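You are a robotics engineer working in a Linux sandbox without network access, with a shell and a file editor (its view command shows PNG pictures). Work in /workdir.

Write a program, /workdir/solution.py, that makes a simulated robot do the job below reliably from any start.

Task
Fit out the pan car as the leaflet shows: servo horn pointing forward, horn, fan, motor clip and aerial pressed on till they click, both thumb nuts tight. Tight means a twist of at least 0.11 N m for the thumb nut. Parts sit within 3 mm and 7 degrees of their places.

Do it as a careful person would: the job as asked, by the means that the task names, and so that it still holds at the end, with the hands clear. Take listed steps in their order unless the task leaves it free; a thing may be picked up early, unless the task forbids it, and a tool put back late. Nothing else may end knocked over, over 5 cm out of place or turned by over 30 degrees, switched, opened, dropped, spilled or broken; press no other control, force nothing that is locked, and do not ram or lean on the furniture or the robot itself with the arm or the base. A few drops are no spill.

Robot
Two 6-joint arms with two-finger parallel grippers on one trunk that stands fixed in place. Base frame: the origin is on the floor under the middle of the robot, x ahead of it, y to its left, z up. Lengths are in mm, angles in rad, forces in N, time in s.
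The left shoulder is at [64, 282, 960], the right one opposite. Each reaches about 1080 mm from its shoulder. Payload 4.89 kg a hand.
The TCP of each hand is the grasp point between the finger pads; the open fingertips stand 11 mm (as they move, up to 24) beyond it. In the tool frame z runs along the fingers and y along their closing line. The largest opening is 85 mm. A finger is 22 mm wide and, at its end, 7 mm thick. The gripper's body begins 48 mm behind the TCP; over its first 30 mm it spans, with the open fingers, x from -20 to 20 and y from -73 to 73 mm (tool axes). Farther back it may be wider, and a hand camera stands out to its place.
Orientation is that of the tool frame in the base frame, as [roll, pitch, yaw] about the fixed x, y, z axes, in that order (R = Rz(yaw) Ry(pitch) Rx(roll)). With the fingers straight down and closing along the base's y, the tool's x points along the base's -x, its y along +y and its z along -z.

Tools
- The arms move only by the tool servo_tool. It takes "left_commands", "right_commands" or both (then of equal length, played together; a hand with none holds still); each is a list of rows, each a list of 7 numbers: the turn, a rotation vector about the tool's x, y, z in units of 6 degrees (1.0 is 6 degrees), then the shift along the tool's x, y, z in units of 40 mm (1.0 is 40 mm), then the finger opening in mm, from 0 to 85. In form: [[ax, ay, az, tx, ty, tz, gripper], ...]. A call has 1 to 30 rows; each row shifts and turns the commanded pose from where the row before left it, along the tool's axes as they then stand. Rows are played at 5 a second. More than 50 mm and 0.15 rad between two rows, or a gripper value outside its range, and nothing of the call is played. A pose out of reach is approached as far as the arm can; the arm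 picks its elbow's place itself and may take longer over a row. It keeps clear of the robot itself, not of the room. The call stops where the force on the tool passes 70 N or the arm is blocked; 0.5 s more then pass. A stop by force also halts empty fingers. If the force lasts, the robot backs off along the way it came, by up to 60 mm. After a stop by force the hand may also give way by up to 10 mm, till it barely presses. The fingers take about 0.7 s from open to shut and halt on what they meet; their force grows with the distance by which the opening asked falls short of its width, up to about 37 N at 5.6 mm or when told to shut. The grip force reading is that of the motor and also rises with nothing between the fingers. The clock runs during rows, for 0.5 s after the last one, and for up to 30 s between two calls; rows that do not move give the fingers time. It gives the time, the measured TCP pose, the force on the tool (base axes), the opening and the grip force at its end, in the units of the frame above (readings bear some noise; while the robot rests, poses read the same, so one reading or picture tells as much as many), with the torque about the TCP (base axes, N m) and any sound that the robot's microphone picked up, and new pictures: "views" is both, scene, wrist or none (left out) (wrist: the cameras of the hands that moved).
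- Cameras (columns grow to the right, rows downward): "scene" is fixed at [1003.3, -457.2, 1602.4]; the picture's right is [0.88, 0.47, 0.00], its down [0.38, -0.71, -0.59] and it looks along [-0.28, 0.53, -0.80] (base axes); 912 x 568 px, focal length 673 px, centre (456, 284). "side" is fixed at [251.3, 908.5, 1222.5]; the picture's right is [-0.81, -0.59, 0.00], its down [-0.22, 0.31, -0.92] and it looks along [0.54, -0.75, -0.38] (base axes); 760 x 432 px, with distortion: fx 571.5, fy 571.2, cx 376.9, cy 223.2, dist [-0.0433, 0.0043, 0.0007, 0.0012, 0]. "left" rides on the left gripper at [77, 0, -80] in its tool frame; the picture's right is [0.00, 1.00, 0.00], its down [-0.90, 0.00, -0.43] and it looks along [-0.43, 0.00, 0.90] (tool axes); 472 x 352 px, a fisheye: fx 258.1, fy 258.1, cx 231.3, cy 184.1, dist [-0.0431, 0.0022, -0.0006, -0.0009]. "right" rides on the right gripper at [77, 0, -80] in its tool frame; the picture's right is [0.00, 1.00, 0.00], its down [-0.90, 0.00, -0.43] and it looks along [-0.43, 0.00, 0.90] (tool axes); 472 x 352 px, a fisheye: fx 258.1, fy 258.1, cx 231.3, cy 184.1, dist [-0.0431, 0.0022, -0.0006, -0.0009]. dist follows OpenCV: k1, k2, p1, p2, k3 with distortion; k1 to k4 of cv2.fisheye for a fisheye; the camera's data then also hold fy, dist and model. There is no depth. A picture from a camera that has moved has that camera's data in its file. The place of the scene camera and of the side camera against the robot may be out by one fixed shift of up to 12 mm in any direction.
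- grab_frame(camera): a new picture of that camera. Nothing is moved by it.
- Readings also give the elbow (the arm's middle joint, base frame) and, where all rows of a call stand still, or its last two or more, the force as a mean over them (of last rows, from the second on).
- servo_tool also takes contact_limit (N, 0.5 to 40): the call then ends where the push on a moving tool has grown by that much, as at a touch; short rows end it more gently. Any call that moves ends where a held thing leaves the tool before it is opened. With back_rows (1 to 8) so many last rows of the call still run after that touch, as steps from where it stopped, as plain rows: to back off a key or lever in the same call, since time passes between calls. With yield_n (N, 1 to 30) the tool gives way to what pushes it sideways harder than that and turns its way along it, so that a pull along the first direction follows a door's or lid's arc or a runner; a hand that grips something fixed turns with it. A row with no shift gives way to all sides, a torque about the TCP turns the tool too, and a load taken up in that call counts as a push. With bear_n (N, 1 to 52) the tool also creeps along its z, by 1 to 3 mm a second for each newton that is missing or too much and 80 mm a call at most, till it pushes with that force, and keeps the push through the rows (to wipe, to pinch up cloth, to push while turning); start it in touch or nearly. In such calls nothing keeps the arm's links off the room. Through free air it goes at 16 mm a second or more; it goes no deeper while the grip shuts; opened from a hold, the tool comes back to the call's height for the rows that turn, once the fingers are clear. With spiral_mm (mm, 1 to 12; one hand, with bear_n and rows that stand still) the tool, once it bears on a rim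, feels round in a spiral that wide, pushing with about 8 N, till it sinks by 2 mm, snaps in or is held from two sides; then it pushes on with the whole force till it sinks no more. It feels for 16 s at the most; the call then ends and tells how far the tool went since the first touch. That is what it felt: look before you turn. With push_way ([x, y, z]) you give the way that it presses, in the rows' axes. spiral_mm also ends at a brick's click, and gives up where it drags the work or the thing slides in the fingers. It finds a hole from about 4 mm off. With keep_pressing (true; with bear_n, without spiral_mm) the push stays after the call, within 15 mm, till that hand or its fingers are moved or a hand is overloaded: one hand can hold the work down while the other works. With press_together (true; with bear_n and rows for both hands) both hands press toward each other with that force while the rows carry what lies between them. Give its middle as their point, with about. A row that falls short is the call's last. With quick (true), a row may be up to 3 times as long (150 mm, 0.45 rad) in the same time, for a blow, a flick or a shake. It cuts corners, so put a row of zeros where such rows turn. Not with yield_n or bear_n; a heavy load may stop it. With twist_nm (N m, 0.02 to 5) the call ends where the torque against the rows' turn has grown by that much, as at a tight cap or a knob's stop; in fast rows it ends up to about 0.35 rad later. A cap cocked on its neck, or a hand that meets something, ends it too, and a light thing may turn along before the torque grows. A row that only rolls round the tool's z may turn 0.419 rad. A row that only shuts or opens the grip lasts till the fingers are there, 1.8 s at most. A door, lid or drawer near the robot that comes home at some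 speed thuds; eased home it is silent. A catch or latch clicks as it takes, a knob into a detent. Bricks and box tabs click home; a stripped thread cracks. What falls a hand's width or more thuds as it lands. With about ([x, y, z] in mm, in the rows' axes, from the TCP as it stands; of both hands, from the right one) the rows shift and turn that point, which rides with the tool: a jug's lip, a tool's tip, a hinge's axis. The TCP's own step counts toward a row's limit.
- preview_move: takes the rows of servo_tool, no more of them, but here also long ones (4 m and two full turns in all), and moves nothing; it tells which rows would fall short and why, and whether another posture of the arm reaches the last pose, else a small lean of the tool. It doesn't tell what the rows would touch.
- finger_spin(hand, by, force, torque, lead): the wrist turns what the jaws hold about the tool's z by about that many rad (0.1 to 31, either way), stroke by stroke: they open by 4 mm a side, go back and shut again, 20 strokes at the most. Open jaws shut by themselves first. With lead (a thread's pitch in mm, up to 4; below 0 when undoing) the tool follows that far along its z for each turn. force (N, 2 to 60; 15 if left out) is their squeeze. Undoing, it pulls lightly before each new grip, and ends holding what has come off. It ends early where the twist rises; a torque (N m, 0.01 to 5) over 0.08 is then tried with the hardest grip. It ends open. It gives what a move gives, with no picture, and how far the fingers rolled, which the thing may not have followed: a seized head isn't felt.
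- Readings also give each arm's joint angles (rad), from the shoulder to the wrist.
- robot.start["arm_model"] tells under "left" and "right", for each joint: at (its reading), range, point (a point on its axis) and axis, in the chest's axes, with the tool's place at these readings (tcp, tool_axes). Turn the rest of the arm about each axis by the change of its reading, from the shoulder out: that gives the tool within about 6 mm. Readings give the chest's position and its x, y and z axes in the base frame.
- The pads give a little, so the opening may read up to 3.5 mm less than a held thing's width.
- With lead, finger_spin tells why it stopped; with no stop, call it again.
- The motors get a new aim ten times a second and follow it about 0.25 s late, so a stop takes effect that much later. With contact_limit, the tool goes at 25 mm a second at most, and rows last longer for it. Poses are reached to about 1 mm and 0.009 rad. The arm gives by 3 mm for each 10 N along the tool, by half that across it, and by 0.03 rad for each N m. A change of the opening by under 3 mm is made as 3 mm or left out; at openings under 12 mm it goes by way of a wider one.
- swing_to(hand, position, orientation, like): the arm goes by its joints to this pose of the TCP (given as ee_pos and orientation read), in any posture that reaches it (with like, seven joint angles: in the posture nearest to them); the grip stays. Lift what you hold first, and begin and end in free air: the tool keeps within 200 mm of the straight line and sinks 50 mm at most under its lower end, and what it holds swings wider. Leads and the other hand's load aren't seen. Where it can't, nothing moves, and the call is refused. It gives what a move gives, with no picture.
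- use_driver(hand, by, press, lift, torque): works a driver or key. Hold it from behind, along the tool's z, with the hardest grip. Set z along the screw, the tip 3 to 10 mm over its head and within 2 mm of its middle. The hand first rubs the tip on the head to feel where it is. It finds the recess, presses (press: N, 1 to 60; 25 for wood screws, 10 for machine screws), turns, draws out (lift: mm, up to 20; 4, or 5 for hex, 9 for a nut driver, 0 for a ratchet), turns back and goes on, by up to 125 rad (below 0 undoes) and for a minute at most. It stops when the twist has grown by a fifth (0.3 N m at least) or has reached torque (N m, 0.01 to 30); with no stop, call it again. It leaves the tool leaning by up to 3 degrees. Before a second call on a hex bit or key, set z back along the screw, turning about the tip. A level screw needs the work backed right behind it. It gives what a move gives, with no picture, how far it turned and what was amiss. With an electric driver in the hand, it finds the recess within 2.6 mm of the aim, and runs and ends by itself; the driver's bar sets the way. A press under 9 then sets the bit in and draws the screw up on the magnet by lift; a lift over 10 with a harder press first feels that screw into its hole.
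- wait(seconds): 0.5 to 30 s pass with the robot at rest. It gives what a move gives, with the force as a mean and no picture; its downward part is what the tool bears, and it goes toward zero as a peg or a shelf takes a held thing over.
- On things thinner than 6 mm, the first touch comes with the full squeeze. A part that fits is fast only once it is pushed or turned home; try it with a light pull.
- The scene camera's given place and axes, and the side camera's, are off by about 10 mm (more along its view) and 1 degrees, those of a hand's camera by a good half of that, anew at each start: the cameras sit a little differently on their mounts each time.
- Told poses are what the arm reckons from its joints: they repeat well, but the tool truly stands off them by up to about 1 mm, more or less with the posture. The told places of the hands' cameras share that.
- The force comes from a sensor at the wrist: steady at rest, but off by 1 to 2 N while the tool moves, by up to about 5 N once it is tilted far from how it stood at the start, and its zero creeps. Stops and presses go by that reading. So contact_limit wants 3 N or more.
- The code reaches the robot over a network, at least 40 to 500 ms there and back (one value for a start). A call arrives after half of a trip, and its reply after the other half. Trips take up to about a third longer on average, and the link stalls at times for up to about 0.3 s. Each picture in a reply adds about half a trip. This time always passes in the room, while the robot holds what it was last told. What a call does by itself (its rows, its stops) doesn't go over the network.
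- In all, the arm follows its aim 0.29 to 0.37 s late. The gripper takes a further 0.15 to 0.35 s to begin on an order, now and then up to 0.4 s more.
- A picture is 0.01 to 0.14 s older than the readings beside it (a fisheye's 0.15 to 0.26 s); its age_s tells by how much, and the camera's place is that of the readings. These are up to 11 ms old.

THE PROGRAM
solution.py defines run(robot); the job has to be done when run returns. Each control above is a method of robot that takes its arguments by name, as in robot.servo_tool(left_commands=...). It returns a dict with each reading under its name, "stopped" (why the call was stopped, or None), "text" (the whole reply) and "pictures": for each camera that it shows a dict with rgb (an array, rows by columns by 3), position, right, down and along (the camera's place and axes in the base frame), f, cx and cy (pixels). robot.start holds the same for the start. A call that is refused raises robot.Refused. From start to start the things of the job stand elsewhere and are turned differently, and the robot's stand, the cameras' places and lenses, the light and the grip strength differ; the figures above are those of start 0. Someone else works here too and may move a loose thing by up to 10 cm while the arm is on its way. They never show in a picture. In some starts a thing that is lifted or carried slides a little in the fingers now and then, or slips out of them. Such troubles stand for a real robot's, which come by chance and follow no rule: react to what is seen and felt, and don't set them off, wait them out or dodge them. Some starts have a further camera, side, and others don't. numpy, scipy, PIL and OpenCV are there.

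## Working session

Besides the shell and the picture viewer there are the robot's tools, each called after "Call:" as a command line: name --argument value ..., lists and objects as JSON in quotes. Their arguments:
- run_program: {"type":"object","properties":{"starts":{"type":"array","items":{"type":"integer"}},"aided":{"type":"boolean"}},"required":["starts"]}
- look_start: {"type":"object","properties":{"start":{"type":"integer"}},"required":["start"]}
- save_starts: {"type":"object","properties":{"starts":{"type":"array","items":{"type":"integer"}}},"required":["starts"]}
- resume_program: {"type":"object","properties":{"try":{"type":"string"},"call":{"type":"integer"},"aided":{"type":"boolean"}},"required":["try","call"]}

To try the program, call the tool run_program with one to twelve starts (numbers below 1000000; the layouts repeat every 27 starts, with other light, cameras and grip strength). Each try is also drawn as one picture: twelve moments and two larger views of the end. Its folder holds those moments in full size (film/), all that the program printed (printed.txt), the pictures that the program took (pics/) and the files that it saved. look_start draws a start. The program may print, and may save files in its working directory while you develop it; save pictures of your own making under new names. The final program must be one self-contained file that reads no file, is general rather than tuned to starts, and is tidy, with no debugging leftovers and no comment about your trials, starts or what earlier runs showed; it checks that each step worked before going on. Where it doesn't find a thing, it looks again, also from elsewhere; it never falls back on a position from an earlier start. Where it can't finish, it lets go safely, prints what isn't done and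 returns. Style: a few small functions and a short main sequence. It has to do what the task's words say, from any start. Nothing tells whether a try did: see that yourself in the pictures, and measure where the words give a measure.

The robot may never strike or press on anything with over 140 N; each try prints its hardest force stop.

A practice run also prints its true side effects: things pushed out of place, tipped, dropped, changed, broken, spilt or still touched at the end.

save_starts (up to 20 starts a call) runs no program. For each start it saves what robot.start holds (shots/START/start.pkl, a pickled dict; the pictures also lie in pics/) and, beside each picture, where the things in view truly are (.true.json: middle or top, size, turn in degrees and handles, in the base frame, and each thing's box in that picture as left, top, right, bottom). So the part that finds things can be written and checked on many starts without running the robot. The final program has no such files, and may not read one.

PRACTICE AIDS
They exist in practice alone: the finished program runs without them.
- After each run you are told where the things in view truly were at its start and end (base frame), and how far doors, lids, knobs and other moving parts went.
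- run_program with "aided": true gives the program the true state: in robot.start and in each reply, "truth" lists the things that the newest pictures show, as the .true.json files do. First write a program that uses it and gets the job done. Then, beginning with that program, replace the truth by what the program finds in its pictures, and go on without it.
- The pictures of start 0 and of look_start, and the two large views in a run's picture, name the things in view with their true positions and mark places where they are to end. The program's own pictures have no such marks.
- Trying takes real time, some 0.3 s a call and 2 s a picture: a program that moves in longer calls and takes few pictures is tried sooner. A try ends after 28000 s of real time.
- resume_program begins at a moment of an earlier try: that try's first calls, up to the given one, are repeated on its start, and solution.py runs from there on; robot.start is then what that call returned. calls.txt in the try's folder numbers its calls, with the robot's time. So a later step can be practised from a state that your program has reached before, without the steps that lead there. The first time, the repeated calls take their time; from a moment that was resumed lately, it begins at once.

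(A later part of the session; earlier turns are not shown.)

```bash
cd /workdir && cat src/c_view.py src/d_find.py src/e_hand.py
```

```text
# ---------------------------------------------------------------- measuring in pictures

def stress_hue(change):
    """Weighs a change of colour a little more than a change of brightness."""
    return 1.3 * change - 0.4 * change.mean(-1, keepdims=True)


class View:
    """A hand camera's picture, with the camera's pose and the posed shapes that stand in its way."""

    def __init__(self, picture, eye, blockers=()):
        self.picture, self.rgb = picture, picture['rgb']
        self.focal, self.centre = np.array([picture['f'], picture['fy']]), np.array([picture['cx'], picture['cy']])
        self.bend = np.r_[picture['dist'][::-1], 1]
        self.eye, self.blockers = eye, list(blockers)
        self.smooth = cv2.GaussianBlur(self.rgb.astype(np.float32), (0, 0), 0.7)
        dx, dy = (stress_hue(cv2.Sobel(self.smooth, -1, *order, scale=1 / 8)) for order in ((1, 0), (0, 1)))
        tensor = np.dstack([(dx * dx).sum(-1), (dx * dy).sum(-1), (dy * dy).sum(-1)])
        self.tensor = cv2.GaussianBlur(tensor / (4 + 0.06 * self.smooth.mean(-1, keepdims=True)) ** 2, (0, 0), 0.8)

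    def project(self, points):
        local = apply(inverse(self.eye), points)
        r = np.hypot(local[..., 0], local[..., 1]) + 1e-9
        angle = np.arctan2(r, local[..., 2])
        return self.centre + self.focal * local[..., :2] * (angle * np.polyval(self.bend, angle ** 2) / r)[..., None]

    def inside(self, pixels, border=5):
        size = np.array(self.rgb.shape[1::-1])
        return (((pixels > border) & (pixels < size - 1 - border)).all(-1)
                & (np.linalg.norm(pixels - self.centre, axis=-1) < 0.52 * size[0] - border))

    def sees(self, points, others=()):
        seen = self.inside(self.project(points))
        for shape, T in self.blockers + list(others):
            back = inverse(T)
            seen[seen] = ~shape.hides(apply(back, self.eye[:3, 3]), apply(back, points[seen]), margin=0.6)
        return seen


def sample(image, pixels):
    return cv2.remap(image, pixels.astype(np.float32), None, cv2.INTER_LINEAR)


class Edges:
    """The edge points of a posed shape that show in a view."""

    def __init__(self, view, shape, T, others=()):
        index = shape.outline_from(apply(inverse(T), view.eye[:3, 3]))
        index = index[view.sees(apply(T, shape.points[index]), others)]
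        if len(index) < 8:
            raise Trouble('too little of it shows')
        self.view, self.points = view, shape.points[index]
        self.pixels = self.at(T)
        self.along = unit(view.project(apply(T, self.points + 0.1 * shape.tangents[index])) - self.pixels)
        self.across = self.along[:, ::-1] * (1, -1)

    def at(self, T):
        return self.view.project(apply(T, self.points))

    def strength(self, pixels):
        """The mean contrast across the edges, for each set of places in the picture."""
        u, v = self.across.T
        square = (sample(self.view.tensor, pixels) * np.c_[u * u, 2 * u * v, v * v].astype(np.float32)).sum(-1)
        return (square / (1 + square)).mean(-1)

    def peaks(self, reach):
        """For each point the offset in pixels of the strong edge near it, and that edge's weight."""
        steps = np.arange(-reach - 0.5, reach + 1, 0.5)
        lines = self.pixels[:, None] + steps[:, None] * self.across[:, None]
        colours = sum(sample(self.view.smooth, lines + k * self.along[:, None]) for k in (-1.5, 0, 1.5)) / 3
        change = np.linalg.norm(stress_hue(colours[:, 2:] - colours[:, :-2]), axis=-1)
        c, steps = change / (4 + 0.06 * colours.mean((1, 2)))[:, None], steps[2:-2]
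        crest = (c[:, 1:-1] >= c[:, :-2]) & (c[:, 1:-1] > c[:, 2:])
        best = (crest * np.minimum(c[:, 1:-1], 3) * np.exp(-(steps / reach) ** 2)).argmax(1)
        before, at, after = (c[np.arange(len(c)), best + k] for k in range(3))
        fine = np.clip(0.25 * (after - before) / np.maximum(2 * at - before - after, 1e-6), -0.25, 0.25)
        return steps[best] + fine, crest.any(1) * at ** 2 / (1 + at ** 2)


def fit(shape, T, view, spread, pivot=None, others=()):
    """Lays the shape's edges on the picture's; returns the pose and the share of its edges that were met.

    spread tells how far T may be off: along the pivot's axes, then about them.
    """
    pivot, spread = shift(*apply(T, shape.middle)) if pivot is None else pivot, np.array(spread, float)

    def posed(x):
        return pivot @ shift(*(x * spread)[:3]) @ turn(*(x * spread)[3:]) @ inverse(pivot) @ T

    def linearise(x):
        edges = Edges(view, shape, posed(x), others)
        return edges, np.stack([(edges.at(posed(x + 0.01 * d)) - edges.pixels) / 0.01 for d in np.eye(6)])

    x = np.zeros(6)
    for scale in (1.3, 0.4):
        edges, motion = linearise(x)
        steps = scale * np.r_[np.zeros((1, 6)), np.random.default_rng(0).normal(size=(1500, 6))]
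        merit = edges.strength(edges.pixels + np.tensordot(steps, motion, 1))
        x = x + steps[np.argmax(merit - 0.001 * ((x + steps) ** 2).sum(1))]
    for reach in (3, 2, 2, 1.5):
        edges, motion = linearise(x)
        slopes, (offsets, weights), step = (motion * edges.across).sum(-1), edges.peaks(reach), np.zeros(6)
        for _ in range(6):
            trust = weights / (1 + (4 * (offsets - step @ slopes) / reach) ** 2)
            step = np.linalg.solve((slopes * trust) @ slopes.T + np.eye(6), (slopes * trust) @ offsets - x)
        x = x + step
    return posed(x), trust.mean()

# ---------------------------------------------------------------- finding things

def tones(rgb):
    """Brightness and two hues, on a scale where exposure and colour cast are mere offsets."""
    mix = np.array([[0.25, 0.25, 0.25], [0.9, -0.9, 0], [0.45, 0.45, -0.9]], np.float32)
    return np.log(np.asarray(rgb, np.float32) + 25) @ mix.T


PAINTS = {name: tones(rgb) for name, rgb in dict(
    table=(120, 120, 120), grey=(150, 145, 135), white=(205, 202, 202), black=(52, 51, 51), carbon=(82, 78, 74),
    hole=(10, 10, 10),
    red=(190, 55, 52), purple=(108, 62, 138), blue=(12, 68, 108), yellow=(215, 185, 70), brass=(220, 190, 120),
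    orange=(210, 112, 58), green=(75, 168, 92), pink=(195, 78, 132), wood=(205, 165, 115), cream=(175, 168, 138)).items()}


def paint(shape, T, eye, project, size):
    """Draws a posed shape as seen from the eye: its tones against the table's, and where it covers."""
    image, cover = np.zeros((*size, 3), np.float32), np.zeros(size, np.uint8)
    faces_eye = (eye - T[:3, 3]) @ T[:3, 2] > shape.high[2]

    def order(solid):
        corners = apply(T, solid[0]).reshape(-1, 3)
        return round(corners[:, 2].max(), 1), not np.ptp(solid[0][..., 2]), -np.linalg.norm(corners.mean(0) - eye)

    for rings, colour in sorted(shape.solids, key=order):
        pixels, flat = np.int32(np.round(16 * project(apply(T, rings)))), (rings[0] == rings[1]).all()
        if faces_eye or not flat:
            outline = [pixels[0] if flat else cv2.convexHull(pixels.reshape(-1, 2))]
            cv2.fillPoly(image, outline, (PAINTS[colour] - PAINTS['table']).tolist(), shift=4)
            cv2.fillPoly(cover, outline, 1, shift=4)
    return image, cover


def disc(radius):
    return cv2.getStructuringElement(cv2.MORPH_ELLIPSE, (2 * radius + 1,) * 2)


@lru_cache(32)
def open_field(view):
    """The pixels of a view that lie in the picture's circle and off the hand."""
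    size = view.rgb.shape[:2]
    field = view.inside(np.dstack(np.meshgrid(np.arange(size[1]), np.arange(size[0]))), 2)
    for shape, T in view.blockers:
        field &= cv2.dilate(paint(shape, T, view.eye[:3, 3], view.project, size)[1], disc(5)) == 0
    return field.astype(np.float32)


def agreement(view, shape, T, ground=None):
    """How well the colours in a view suit the shape at T, against the table or a posed shape as its ground."""
    canvas = view.eye[:3, 3], view.project, view.rgb.shape[:2]
    image, cover = paint(shape, T, *canvas)
    window = cv2.dilate(cover, disc(5)) * open_field(view) > 0
    if not cover[window].any():
        return 0
    behind = paint(*ground, *canvas)[0] if ground else 0 * image
    drawn, seen = cv2.blur(image - behind * cover[..., None], (2, 2))[window], tones(view.smooth[window]) - behind[window]
    drawn, seen = drawn - drawn.mean(0), seen - seen.mean(0)
    return (drawn * seen).sum() / np.sqrt((drawn ** 2).sum() * ((seen ** 2).sum() + 0.1 * (drawn ** 2).sum()))


@dataclass
class Sighting:
    """A pose, how well it suits a view, and how much of the view's edges it explains."""
    pose: np.ndarray
    score: float = 0.0
    proof: float = 0.0


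def settle(view, shape, T, others=(), ground=None):
    """The sighting of a shape that lies close to T: flat on the table, or anyhow on another ground."""
    swing, sightings = min(6, 300 / np.linalg.norm(shape.high - shape.middle)), [Sighting(T)]
    for play in (2.5, 0.8) + (4, 1.5) * bool(ground):
        spread = np.array((play, play, play, 4 * play, 4 * play, swing) if ground else (play, play, 0.01, 0.01, 0.01, swing))
        with suppress(Trouble):
            pose, _ = fit(shape, T, view, spread, others=others)
            pose, met = fit(shape, pose, view, np.minimum(spread, (0.8, 0.8, 1, 3, 3, swing / 3)), others=others)
            score = np.sqrt(met * max(agreement(view, shape, pose, ground), 0) * view.sees(apply(pose, shape.points)).mean())
            sightings.append(Sighting(pose, score, (met - 0.2) * len(Edges(view, shape, pose, others).points)))
    return max(sightings, key=lambda sighting: sighting.score)


class Chart:
    """Views of a stretch of the table, laid over each other as seen from straight above."""

    def __init__(self, views, low, high, cell):
        self.views, self.low, self.cell = views, np.array(low, float), cell
        self.places = np.dstack(np.meshgrid(*(np.arange(a, b, cell) for a, b in zip(low, high))))
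        self.fields, self.layers = [open_field(view) for view in views], {}
        ray = views[0].eye[:3, 3] - (*self.places.mean((0, 1)), TABLE + 10)
        self.slant = ray / ray[2] if len(views) == 1 else np.array([0, 0, 1.0])

    def points(self, height):
        return np.insert(self.places.astype(np.float32), 2, TABLE + height, axis=2)

    def layer(self, height):
        """The mean tones at a height; the steeper and nearer a view, the more it counts."""
        if height not in self.layers:
            points, total, weight = self.points(height), 0, 1e-12
            for view, field in zip(self.views, self.fields):
                pixels, rays, shades = view.project(points), view.eye[:3, 3] - points, tones(view.smooth)
                share = sample(cv2.blur(cv2.erode(field, disc(4)), (9, 9)), pixels) * unit(rays)[..., 2] ** 16
                total = total + share[..., None] * sample(shades - np.median(shades[field > 0], axis=0), pixels)
                weight = weight + share
            self.layers[height] = np.float32(total / weight[..., None])
        return self.layers[height]

    def best_view(self, shape, T):
        corners = apply(T, shape.corners)
        return max(self.views, key=lambda view: view.sees(corners).mean() / np.linalg.norm(view.eye[:3, 3] - corners.mean(0)))

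    def cells(self, points):
        return (points[..., :2] - self.low) / self.cell

    def footprints(self, things, margin):
        cover = np.zeros(self.places.shape[:2], np.uint8)
        for shape, T in things:
            cover |= paint(shape, T, T[:3, 3] + (0, 0, 1e4), self.cells, cover.shape)[1]
        return cv2.dilate(cover, disc(round(margin / self.cell))) > 0

    def likeness(self, shape, T):
        """How well the shape, lying as T has it at the origin, matches each place."""
        corners = apply(T, shape.corners)
        height = 22 if 22 < corners[:, 2].max() < 50 else 10

        def flatten(points):
            return (points[..., :2] - (points[..., 2:] - height) * self.slant[:2]) / self.cell

        half = int(abs(flatten(corners)).max() * 1.1) + 6
        size = 2 * half + 1
        image, cover = paint(shape, T, 1e4 * self.slant, lambda points: 4 * (flatten(points) + half) + 1.5, (4 * size,) * 2)
        window = np.float32(cv2.dilate(cv2.resize(cover, (size, size)), disc(4 + half // 12)))
        image = cv2.resize(cv2.GaussianBlur(image, (0, 0), 3.6), (size, size))
        image = (image - image[window > 0].mean(0)) * window[..., None]
        layer, energy = self.layer(height), (image ** 2).sum()
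        product = sum(cv2.filter2D(layer[..., k], -1, image[..., k]) for k in range(3))
        sums = cv2.filter2D(np.dstack([layer, (layer ** 2).sum(-1)]), -1, window)
        variance = np.maximum(sums[..., 3] - (sums[..., :3] ** 2).sum(-1) / window.sum(), 0)
        return product / np.sqrt(energy * (variance + 0.1 * energy))

    def search(self, shape, poses, allowed=1, least=-1):
        """The few likeliest, clearly different poses of a shape."""
        scores, found = np.array([self.likeness(shape, T) * allowed for T in poses]), []
        for _ in range(5):
            index, *at = np.unravel_index(scores.argmax(), scores.shape)
            place = self.places[tuple(at)]
            found += [(scores.max(), shift(*place, TABLE) @ poses[index])]
            alike = np.array([gap(T, poses[index])[1] < 50 for T in poses])
            scores[alike[:, None, None] & (np.linalg.norm(self.places - place, axis=-1) < 25)] = 0
        return [T for score, T in found if score >= max(0.75 * found[0][0], least)]

    def bright_edge(self, length, yaws):
        """The pose of the likeliest straight edge with plain table before it and something brighter behind."""
        rise = np.gradient(self.layer(0)[..., 0], axis=1)
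        edge = np.tanh(30 * rise) - np.roll(cv2.blur(np.tanh(30 * abs(rise)), (9, 1)), 7, axis=1)
        half, scores = int(length / 2 / self.cell), []
        for yaw in yaws:
            ends = np.int32(np.round(apply(shift(half, half) @ turn(z=yaw), [(0, -half, 0), (0, half, 0)])[:, :2]))
            line = cv2.line(np.zeros((2 * half + 1,) * 2, np.float32), *map(tuple, ends.tolist()), 1)
            scores.append(cv2.filter2D(edge, -1, line, borderType=cv2.BORDER_CONSTANT) * (self.places[..., 0] > 950))
        best, *at = np.unravel_index(np.argmax(scores), np.shape(scores))
        return shift(*self.places[tuple(at)], TABLE) @ turn(z=yaws[best])

# ---------------------------------------------------------------- the hands

DOWN = turn(y=180)
STRETCH = 814
GIVE = 0.5


def raised(T, height):
    return shift(z=height) @ T


def tilt(T):
    """How far the fingers are from pointing straight down."""
    return np.degrees(np.arccos(np.clip(-T[..., 2, 2], -1, 1)))


@lru_cache(None)
def gripper_shape(opening):
    return Shape(gripper(opening) + [prism(oblong(19, 25), -90, -48)], 0)


class Hand:
    """One arm. Rows build on the commanded pose, so that pose is tracked here."""

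    def __init__(self, robot, side):
        self.robot, self.side, self.reply = robot, side, robot.start
        self.sign = 1 if side == 'left' else -1
        self.base = np.add(robot.start['chest position'], robot.start['arm_model'][side]['point'][0])
        self.pose, self.opening, self.clicks, self.calibrated = self.measured(), 85.0, 0, False
        self.load, self.held_shape, self.hold, self.grasp = None, None, None, None
        camera = robot.start['pictures'][side]
        axes = Rotation.from_matrix(np.c_[camera['right'], camera['down'], camera['along']]).as_matrix()
        self.mount = inverse(self.pose) @ frame(camera['position'], axes)

    def reading(self, name):
        return np.array(self.reply[f'{self.side}_{name}'], float)

    def measured(self):
        return frame(self.reading('ee_pos'), Rotation.from_euler('xyz', self.reading('orientation')).as_matrix())

    def posture(self, T):
        """For tool poses: the span of the two long links, the last joint's angle and the arm's bearing."""
        wrist = T[..., :3, 3] - 242 * T[..., :3, 2] - self.base
        bearing = (np.arctan2(wrist[..., 1], wrist[..., 0])
                   + self.sign * np.arcsin(134 / np.maximum(np.linalg.norm(wrist[..., :2], axis=-1), 135)))
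        side = np.stack([-np.sin(bearing), np.cos(bearing), 0 * bearing], axis=-1)
        link = unit(np.cross(T[..., :3, 2], side))
        roll = np.arctan2(-(T[..., :3, 1] * link).sum(-1), -(T[..., :3, 0] * link).sum(-1))
        return np.linalg.norm(wrist - 100 * link + self.sign * 134 * side, axis=-1), np.degrees(roll), np.degrees(bearing)

    def reaches(self, T):
        span, roll, _ = self.posture(T)
        return (span < STRETCH) & (abs(roll) < 168)

    def drawn_in(self, T):
        """The pose, moved towards the arm's foot as far as is needed to reach it."""
        inward = shift(*unit(self.base[:2] - T[:2, 3]))
        while self.posture(T)[0] > STRETCH + 1:
            T = inward @ T
        return T

    def way(self, start, goal):
        """Poses a row apart, easing in and out, and turning the way that the last joint allows."""
        def coordinates(T):
            lean = unit(np.cross((0, 0, -1), T[:3, 2])) * tilt(T)
            _, roll, bearing = self.posture(T)
            yaw = heading(turn(*-lean) @ T @ DOWN)
            return np.r_[T[:3, 3], lean, yaw + 360 * round((roll + bearing - yaw) / 360)]

        a, b = coordinates(start), coordinates(goal)
        length = max(np.linalg.norm((b - a)[:3]) / 42, (np.linalg.norm((b - a)[3:6]) + abs(b - a)[6]) / 8)
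        pace = np.r_[0.35, np.ones(int(np.ceil(length - 0.7))), 0.35] if length > 0.15 else np.ones(1)
        steps = a + np.cumsum(pace)[:, None] / pace.sum() * (b - a)
        return [self.drawn_in(shift(*c[:3]) @ turn(*c[3:6]) @ turn(z=c[6]) @ DOWN) for c in steps]

    def call(self, control, **arguments):
        try:
            self.reply = control(**arguments)
        except self.robot.Refused as refusal:
            self.pose = self.measured()
            raise Trouble(refusal) from refusal

    def play(self, poses, look=False, **options):
        """Plays poses as rows; returns whether a touch that was asked for ended them."""
        while poses:
            batch, poses, rows = poses[:30], poses[30:], []
            for T in batch:
                step, self.pose = inverse(self.pose) @ T, T
                rows.append(np.r_[spin_of(step) / 6, step[:3, 3] / 40, self.opening].tolist())
            views = 'wrist' if look and not poses else 'none'
            rows = DEV.drop(self, rows, options)  #D
            self.call(self.robot.servo_tool, **{f'{self.side}_commands': rows}, views=views, **options)
            DEV.called(self, rows, options)  #D
            self.clicks += 'snap' in self.reply['text']
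            stopped = self.reply['stopped']
            if stopped or 'bear_n' in options:
                self.pose = raised(self.pose, (self.measured() - self.pose)[2, 3])
            distance, angle = gap(self.pose, self.measured())
            if distance > 2.5 or angle > 1.5 or 'spiral_mm' in options:
                self.pose = self.measured()
            if self.load and (self.width() < self.opening + 0.4 or 'left the tool' in (stopped or '')):
                self.load.fall(self.pose @ self.hold)
                self.load = None
                raise Trouble('it slipped from the fingers')
            if stopped and 'as much as was asked' not in stopped and 'spiral_mm' not in options:
                raise Trouble(stopped)
            if stopped:
                return True
        return False

    def move(self, *goals, rest=0, look=False, **options):
        poses = [self.pose]
        for goal in goals:
            poses += self.way(poses[-1], goal) if max(gap(poses[-1], goal)) > 0.01 else []
        return self.play(poses[1:] + poses[-1:] * max(rest, 2 * look), look, **options)

    def align(self, goal):
        """Goes to a goal nearby by the readings: pressing and spinning leave the commanded pose unknown."""
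        for _ in range(3):
            self.pose = self.measured()
            self.move(goal, rest=1)
            if gap(goal, self.measured())[0] < 1:
                break

    def bear(self, force, **options):
        """Pushes straight down; the commanded pose then lies deeper by what the arm gave, and is brought back."""
        self.play([self.pose] * 8, bear_n=force, push_way=(-self.pose[2, :3]).tolist(), **options)
        if not self.reply['stopped']:
            rest, self.pose = self.pose, raised(self.pose, GIVE * force * self.pose[2, 2])
            self.play([rest])

    def spin(self, **how):
        """Turns what lies between the fingers; returns why that stopped early, if it did."""
        self.call(self.robot.finger_spin, hand=self.side, **how)
        DEV.called(self, [], {'j6': self.reading('joint angles')[-1]})  #D
        self.pose = self.measured()
        return self.reply['stopped'] or ''

    def set_opening(self, opening):
        self.opening = float(np.clip(opening, 0, 85))
        self.play([self.pose] * 3)

    def width(self):
        return float(self.reading('gripper_width'))

    def view(self):
        """What the camera sees from where the hand rests."""
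        if self.side not in self.reply.get('pictures', {}):
            self.move(look=True)
        error = inverse(self.pose) @ self.measured()
        self.pose = self.pose @ shift(*0.4 * error[:3, 3]) @ turn(*0.25 * spin_of(error))
        return View(self.reply['pictures'][self.side], self.pose @ self.mount, [(gripper_shape(round(self.width())), self.pose)])

    def calibrate(self, views):
        """Finds how the camera truly sits, from the open fingers, which stand still in all its pictures."""
        still = dict(views[0].picture, rgb=np.percentile([view.rgb for view in views], 60, axis=0))
        view, fingers, best = View(still, self.mount), Shape(gripper(85), 1), (0, None)
        for offset in itertools.product((-5, 5), repeat=3):
            T = shift(*offset)
            for spread in ((3, 3, 3, 0.2, 0.2, 0.2), (1, 1, 1, 0.5, 0.5, 0.5)):
                T, met = fit(fingers, T, view, spread)
            best = max(best, (met, T), key=first)
        if best[0] < 0.35:
            raise Trouble(f'the {self.side} camera does not show its fingers')
        self.mount, self.calibrated = inverse(best[1]) @ self.mount, True
        for view in views:
            view.eye = view.blockers[0][1] @ self.mount
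```

```bash
cd /workdir && cat src/f_bench.py src/g_plan.py
```

```text
# ---------------------------------------------------------------- what is known of the table

class Bench:
    """The car, its parts and the things that only stand in the way."""

    def __init__(self):
        self.chassis, self.car, self.parts, self.bystanders = Shape(chassis(), 2), None, parts_list(), []
        self.edge, self.home, self.car_lost = None, None, True

    def seat(self, part):
        return self.car @ shift(*part.seat)

    def twin(self, part, T):
        """Of the ways in which the part can sit on the car, the one nearest to T (in the car's frame)."""
        return min(part.twins(shift(*part.seat)), key=lambda twin: gap(self.car @ twin, T)[1])

    def holds(self, part):
        """Whether the part was last seen in its seat; till it is fastened it may stand proud and lean."""
        error = inverse(self.car @ self.twin(part, part.pose)) @ part.pose
        sunk = error[:3, 3] - (0, 0, np.clip(error[2, 3], 0, part.proud * part.loose))
        turned = spin_of(error) * (1, 1, part.symmetry <= 4) / ((15, 15, 4) if part.loose else 6.5)
        return np.linalg.norm(sunk) < 2.8 and np.linalg.norm(turned) < 1

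    def things(self, but=None):
        """Shape and pose of everything whose place is known."""
        parts = [(part.shape, self.seat(part) if part.fitted else part.pose) for part in self.parts if part is not but]
        return [(shape, T) for shape, T in self.bystanders + [(self.chassis, self.car)] + parts if T is not None]

    def whole_car(self, spacing=0):
        mounted = [(rings + part.seat, colour) for part in self.parts if part.fitted for rings, colour in part.shape.solids]
        return Shape(self.chassis.solids + mounted, spacing)

    def find_car(self, chart):
        car = self.whole_car(2)
        places = chart.search(car, [turn(z=yaw) for yaw in range(0, 360, 8)]) + [self.car] * (self.car is not None)
        best = max((settle(chart.best_view(car, T), car, T) for T in places), key=lambda sighting: sighting.score)
        self.car, self.car_lost = best.pose, False
        DEV.log(' car', best.score, DEV.rv(self.car))  #D

    def find_bystanders(self, chart):
        self.bystanders = [(Shape(leaflet(), 0), chart.bright_edge(420, range(-30, 31)))]
        for shape, yaws in ((Shape(shell(), 0), range(0, 180, 4)), (Shape(wooden_rest(), 0), range(0, 90, 15))):
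            self.bystanders += [(shape, T) for T in chart.search(shape, [turn(z=yaw) for yaw in yaws], least=0.4)[:1]]

    def sightings(self, chart, part, former):
        """How the part might lie: as it did, on the free table and, if it was shaken, on the car."""
        def sight_at(T):
            return settle(chart.best_view(part.shape, T), part.shape, T, others, ground if part.height(T) > 2 else None)

        def landed(T):
            eye, middle = chart.best_view(part.shape, T).eye[:3, 3], apply(T, part.shape.middle)
            path = [shift(*height * (eye - middle) / (eye - middle)[2]) @ T for height in range(0, 60, 2)]
            return path[np.argmax(relief.room(np.array(path), np.float32(part.shape.points), 1) > -4)]

        others, ground = self.things(but=part), (self.whole_car(), self.car)
        credit, rests = (chart.places[..., 0] > 595) * part.credit(chart.places), part.rests(12, part.shaken)
        found = [sight_at(T) for T in former + chart.search(part.shape, rests, credit * ~chart.footprints(others, 2))]
        if part.shaken and max(sighting.score for sighting in found) < 0.42:
            relief = Relief(others)
            found += [sight_at(landed(T)) for T in chart.search(part.shape, rests, credit * chart.footprints([ground], 8))]
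        if part.shaken and (180, 0) in part.stances:
            found.append(sight_at(max(found, key=lambda sighting: sighting.score).pose @ shift(z=part.shape.high[2]) @ turn(x=180)))
        return found

    def find_part(self, chart, part):
        """Takes the likeliest sighting of a part as its pose, and returns that sighting's score."""
        def place(T):
            return apply(T, part.shape.middle)[:2]

        def merit(sighting):
            expected = any(np.linalg.norm(place(sighting.pose) - place(T)) < 10 for T in former)
            return (sighting.score + 0.1 * expected) * part.credit(place(sighting.pose))

        def proof(sighting):
            return sighting.proof + 8 * any(gap(sighting.pose, twin)[1] < 45 for T in former for twin in part.twins(T))

        former = [] if part.pose is None else [part.pose]
        found = self.sightings(chart, part, former)
        best = max(found, key=merit)
        if part.shaken:
            best = max((rival for rival in found if rival.score >= 0.75 * best.score
                        and np.linalg.norm(place(rival.pose) - place(best.pose)) < 10), key=proof)
        part.pose = best.pose
        DEV.log(' find', part.name, np.array([f.score for f in found]), np.array([f.pose[2, 2] for f in found]).round(), np.array([f.proof for f in found]).round() if part.shaken else '', DEV.rv(part.pose))  #D
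        return best.score

# ---------------------------------------------------------------- choosing grasps and ways

HOVER = 45


class Relief:
    """The heights of things over the table, for telling where a hand has room."""
    CORNER = np.array([400, -700], np.float32)

    def __init__(self, things):
        self.heights = np.zeros((1800, 1100), np.uint8)
        solids = [apply(T, rings).reshape(-1, 3) - (*self.CORNER, TABLE) for shape, T in things for rings, _ in shape.solids]
        for corners in sorted(solids, key=lambda corners: corners[:, 2].max()):
            outline = cv2.convexHull(np.int32(16 * corners[:, :2]))
            cv2.fillConvexPoly(self.heights, outline, min(round(corners[:, 2].max()), 255), shift=4)
        self.grown = {margin: cv2.dilate(self.heights, disc(margin)) for margin in (1, 3, 9)}

    def room(self, poses, points, margin):
        """For each pose, how far the lowest of its points stays above whatever is within margin of it."""
        x, y, z = np.moveaxis(np.float32(poses[:, :3, :3]) @ points.T + np.float32(poses[:, :3, 3:]), 1, 0)
        rows, columns = np.int32(y - self.CORNER[1] + 0.5), np.int32(x - self.CORNER[0] + 0.5)
        return (z - self.grown[margin].take(rows * self.heights.shape[1] + columns, mode='clip')).min(1) - TABLE

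    def crowds(self, shape, T):
        """Whether anything lies under or against the shape."""
        return self.room(shift(z=TABLE)[None], np.float32(apply(T, shape.points) * (1, 1, 0)), 1)[0] < 0

    def free_spots(self, low, high, radius):
        """The roomiest place near the robot in each strip of a stretch of the table."""
        (left, bottom), (right, top) = np.int32(np.subtract([low, high], self.CORNER))
        free = cv2.distanceTransform(np.uint8((self.heights == 0) & (np.arange(self.heights.shape[1]) > left)), cv2.DIST_L2, 5)
        for row in range(bottom, top - 100, 100):
            strip = np.minimum(free[row:row + 100, left:right], radius + 70) - np.arange(right - left) / 20
            y, x = np.unravel_index(strip.argmax(), strip.shape)
            if free[row + y, left + x] > radius + 8:
                yield self.CORNER + (left + x, row + y)


def effort(hand, part, T, relief, hover=HOVER, slack=10, fuss=1.0, skews=(0,)):
    """For each grasp: how hard it is to hold the part so at T (infinite if it can't be done), and the part's pose then.

    With a skew the fingers come down at an angle to the part and turn it on the table as they shut.
    """
    costs, stands = [], []
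    for twin, skew in itertools.product(part.twins(T), skews):
        centres, widths = apply(twin, [grasp.centre for grasp in part.grasps]), np.array([grasp.width for grasp in part.grasps])
        stand = np.repeat([turn(z=skew) @ twin], len(centres), axis=0)
        stand[:, :3, 3] += centres - apply(turn(z=skew), centres)
        poses = stand @ np.array([grasp.pose for grasp in part.grasps])
        able = (tilt(poses) < 62) & hand.reaches(poses) & hand.reaches(raised(poses, hover))
        able &= gape(widths, skew) + slack < 88
        cost = fuss * (tilt(poses) / 50) ** 2 + abs(hand.posture(poses)[1]) / 1000 + 3 * bool(skew) + abs(skew) / 10
        for width in set(widths[able]):
            (fingers, bulk), tried = hand_points(width, gape(width, skew) + slack), widths == width
            able[able & tried] = relief.room(poses[able & tried], fingers, 1) > 1.2
            able[able & tried] = relief.room(poses[able & tried], bulk, 3) > 3
            cost[able & tried] += 6 * (relief.room(poses[able & tried], bulk, 9) < 4)
        if skew:
            able[able] = relief.room(stand[able], np.float32(part.shape.points), 1) > -1
        costs.append(np.where(able, cost, np.inf))
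        stands.append(stand)
    return np.min(costs, 0), np.array(stands)[np.argmin(costs, 0), np.arange(len(part.grasps))]


def plan(hands, bench, part):
    """The next carry: its hand, its grasp and the part's poses at both ends; None if no grasp reaches the part.

    The left hand seats every part. One that it can't take well goes by way of a free place on the table,
    and so does one that may lean on something.
    """
    relief, holds = Relief(bench.things(but=part)), np.array([grasp.cost for grasp in part.grasps])
    skews = [0] if part.is_round(part.pose) else range(-60, 61, 10)
    takes, sources = map(np.array, zip(*(effort(hand, part, part.pose, relief, skews=skews) for hand in hands)))
    to_go, goals = np.full(takes.shape, np.inf), np.zeros(sources.shape)
    seat = raised(bench.seat(part), 3 * (part.fastening == 'screw'))
    to_go[0], goals[0] = effort(hands[0], part, seat, relief, part.entry + 12, 1, part.fuss)
    crowded = relief.crowds(part.shape, part.pose)
    to_go[0, (holds > MAKESHIFT) | crowded] = np.inf
    if crowded or (takes + holds + to_go).min() > 1 + (holds + to_go).min():
        rests = part.rests(30, tumbled=abs(part.pose[2, 2] - part.rests(30)[0][2, 2]) > 0.5)
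        radius = max(np.linalg.norm(apply(rest, part.shape.corners)[:, :2], axis=1).max() for rest in rests)
        spots = relief.free_spots((bench.edge - 10, -250), (860, 560), radius)
        stops = [shift(*spot, TABLE) @ rest for spot in spots for rest in rests]
        efforts = [[effort(hand, part, T, relief, HOVER + 15, 14) for hand in hands] for T in stops]
        for _, T, both in ((_, T, both) for _ in range(3) for T, both in zip(stops, efforts)):
            there, twins = map(np.array, zip(*both))
            through = there + 1 + np.linalg.norm((T - part.pose)[:3, 3]) / 3000 + (0 if crowded else (there + holds + to_go).min())
            goals[through < to_go] = twins[through < to_go]
            to_go = np.minimum(to_go, through)
    total = takes + holds + to_go
    if total.min() == np.inf:
        return None
    side, index = np.unravel_index(total.argmin(), total.shape)
    DEV.log('  plan', part.name, 'CROWDED' * int(crowded), total.min(), hands[side].side, 'tilts', tilt(sources[side, index] @ part.grasps[index].pose), tilt(goals[side, index] @ part.grasps[index].pose), 'grasp', part.grasps[index].pose[:3, 3], 'to', goals[side, index][:3, 3])  #D
    return hands[side], part.grasps[index], sources[side, index], goals[side, index]


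def pushes(hand, part, relief, whole, way, distance):
    """The tool poses from which the shut fingers can push a part that far along the way."""
    fingers, bulk = hand_points(0, 0)
    inward = np.cross((0, 0, 1), unit(np.r_[hand.base[:2] - part.middle()[:2], 0]))
    for lean, yaw in itertools.product(range(0, 50, 10), range(0, 360, 90)):
        axes = turn(*lean * inward) @ turn(z=np.degrees(np.arctan2(way[1], way[0])) + yaw) @ DOWN @ shift(z=-fingertip(0))
        level = shift(*part.middle()[:2], TABLE + 2 - apply(axes, fingers)[:, 2].min()) @ axes
        starts = np.array([shift(*-back * way) @ level for back in range(12, 90, 3)])
        for start in starts[whole.room(starts, fingers, 3) > 1][:1]:
            path = np.array([shift(*step * way) @ start for step in np.linspace(0, distance + 4, 8)])
            if (hand.reaches(np.r_[path, raised(path, HOVER)]).all() and relief.room(path, fingers, 1).min() > 1
                    and relief.room(path, bulk, 3).min() > 3):
                yield start


def plan_nudge(hands, bench, part):
    """A push that brings a part to where it can be grasped: its hand, the tool's first pose and the shift."""
    relief, whole, options = Relief(bench.things(but=part)), Relief(bench.things()), []
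    for angle, distance in itertools.product(range(0, 360, 20), (25, 50, 80)):
        way = turn(z=angle)[:3, 0]
        path = np.array([shift(*step * way) @ part.pose for step in np.linspace(8, distance, 8)])
        if relief.room(path, np.float32(part.shape.points), 1).min() > -1 and path[-1][0, 3] > bench.edge + 20:
            ease = min(effort(hand, part, path[-1], relief, slack=22, skews=(-20, 0, 20))[0].min() for hand in hands)
            options += [(ease + distance / 50 + tilt(start) / 30, hand, start, distance * way)
                        for hand in hands if ease < np.inf for start in pushes(hand, part, relief, whole, way, distance)]
    if not options:
        raise Trouble('no grasp reaches it')
    DEV.log('  nudge', len(options), min(options, key=first)[0], min(options, key=first)[3], tilt(min(options, key=first)[2]))  #D
    return min(options, key=first)[1:]


def nearer(hand, bench, part):
    """The closest place to which the car can slide so that the hand stands upright over the part's seat."""
    loose = Relief(bench.bystanders + [(other.shape, other.pose) for other in bench.parts if not other.fitted])
    outline = np.float32(bench.chassis.points * (1, 1, 0))
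    for distance, angle in itertools.product(range(0, 140, 5), sorted(range(-80, 81, 10), key=abs)):
        step = apply(turn(z=angle), np.r_[distance * unit(hand.base[:2] - bench.seat(part)[:2, 3]), 0])
        if hand.posture(shift(*step) @ raised(bench.seat(part), 60) @ DOWN)[0] < STRETCH - 5 * bool(distance):
            path = np.array([shift(*share * step) @ bench.car for share in np.linspace(0, 1, 12)])
            if not distance or loose.room(path[1:], outline, 9).min() > -3:
                return path[-1]
    raise Trouble('there is no room to bring the car within reach')


def route(hand, bench, goal):
    """The poses over the hand and over the goal between which it passes, with its load, above all things."""
    relief, (fingers, bulk) = Relief(bench.things(but=hand.load)), hand_points(0, 85)
    load = apply(hand.hold, hand.load.shape.points[::4]) if hand.load else fingers[:0]
    points, ends = np.float32(np.r_[fingers[::3], bulk, load]), (hand.pose, goal)
    for level in np.arange(min(T[2, 3] for T in ends), 1150, 15):
        start, end = (hand.drawn_in(raised(T, max(level - T[2, 3], 0))) for T in ends)
        steps = np.array([start] + hand.way(start, end))
        if relief.room(np.r_[steps, (steps[1:] + steps[:-1]) / 2], points, 9).min() > 12:
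            break
    return start, end
```

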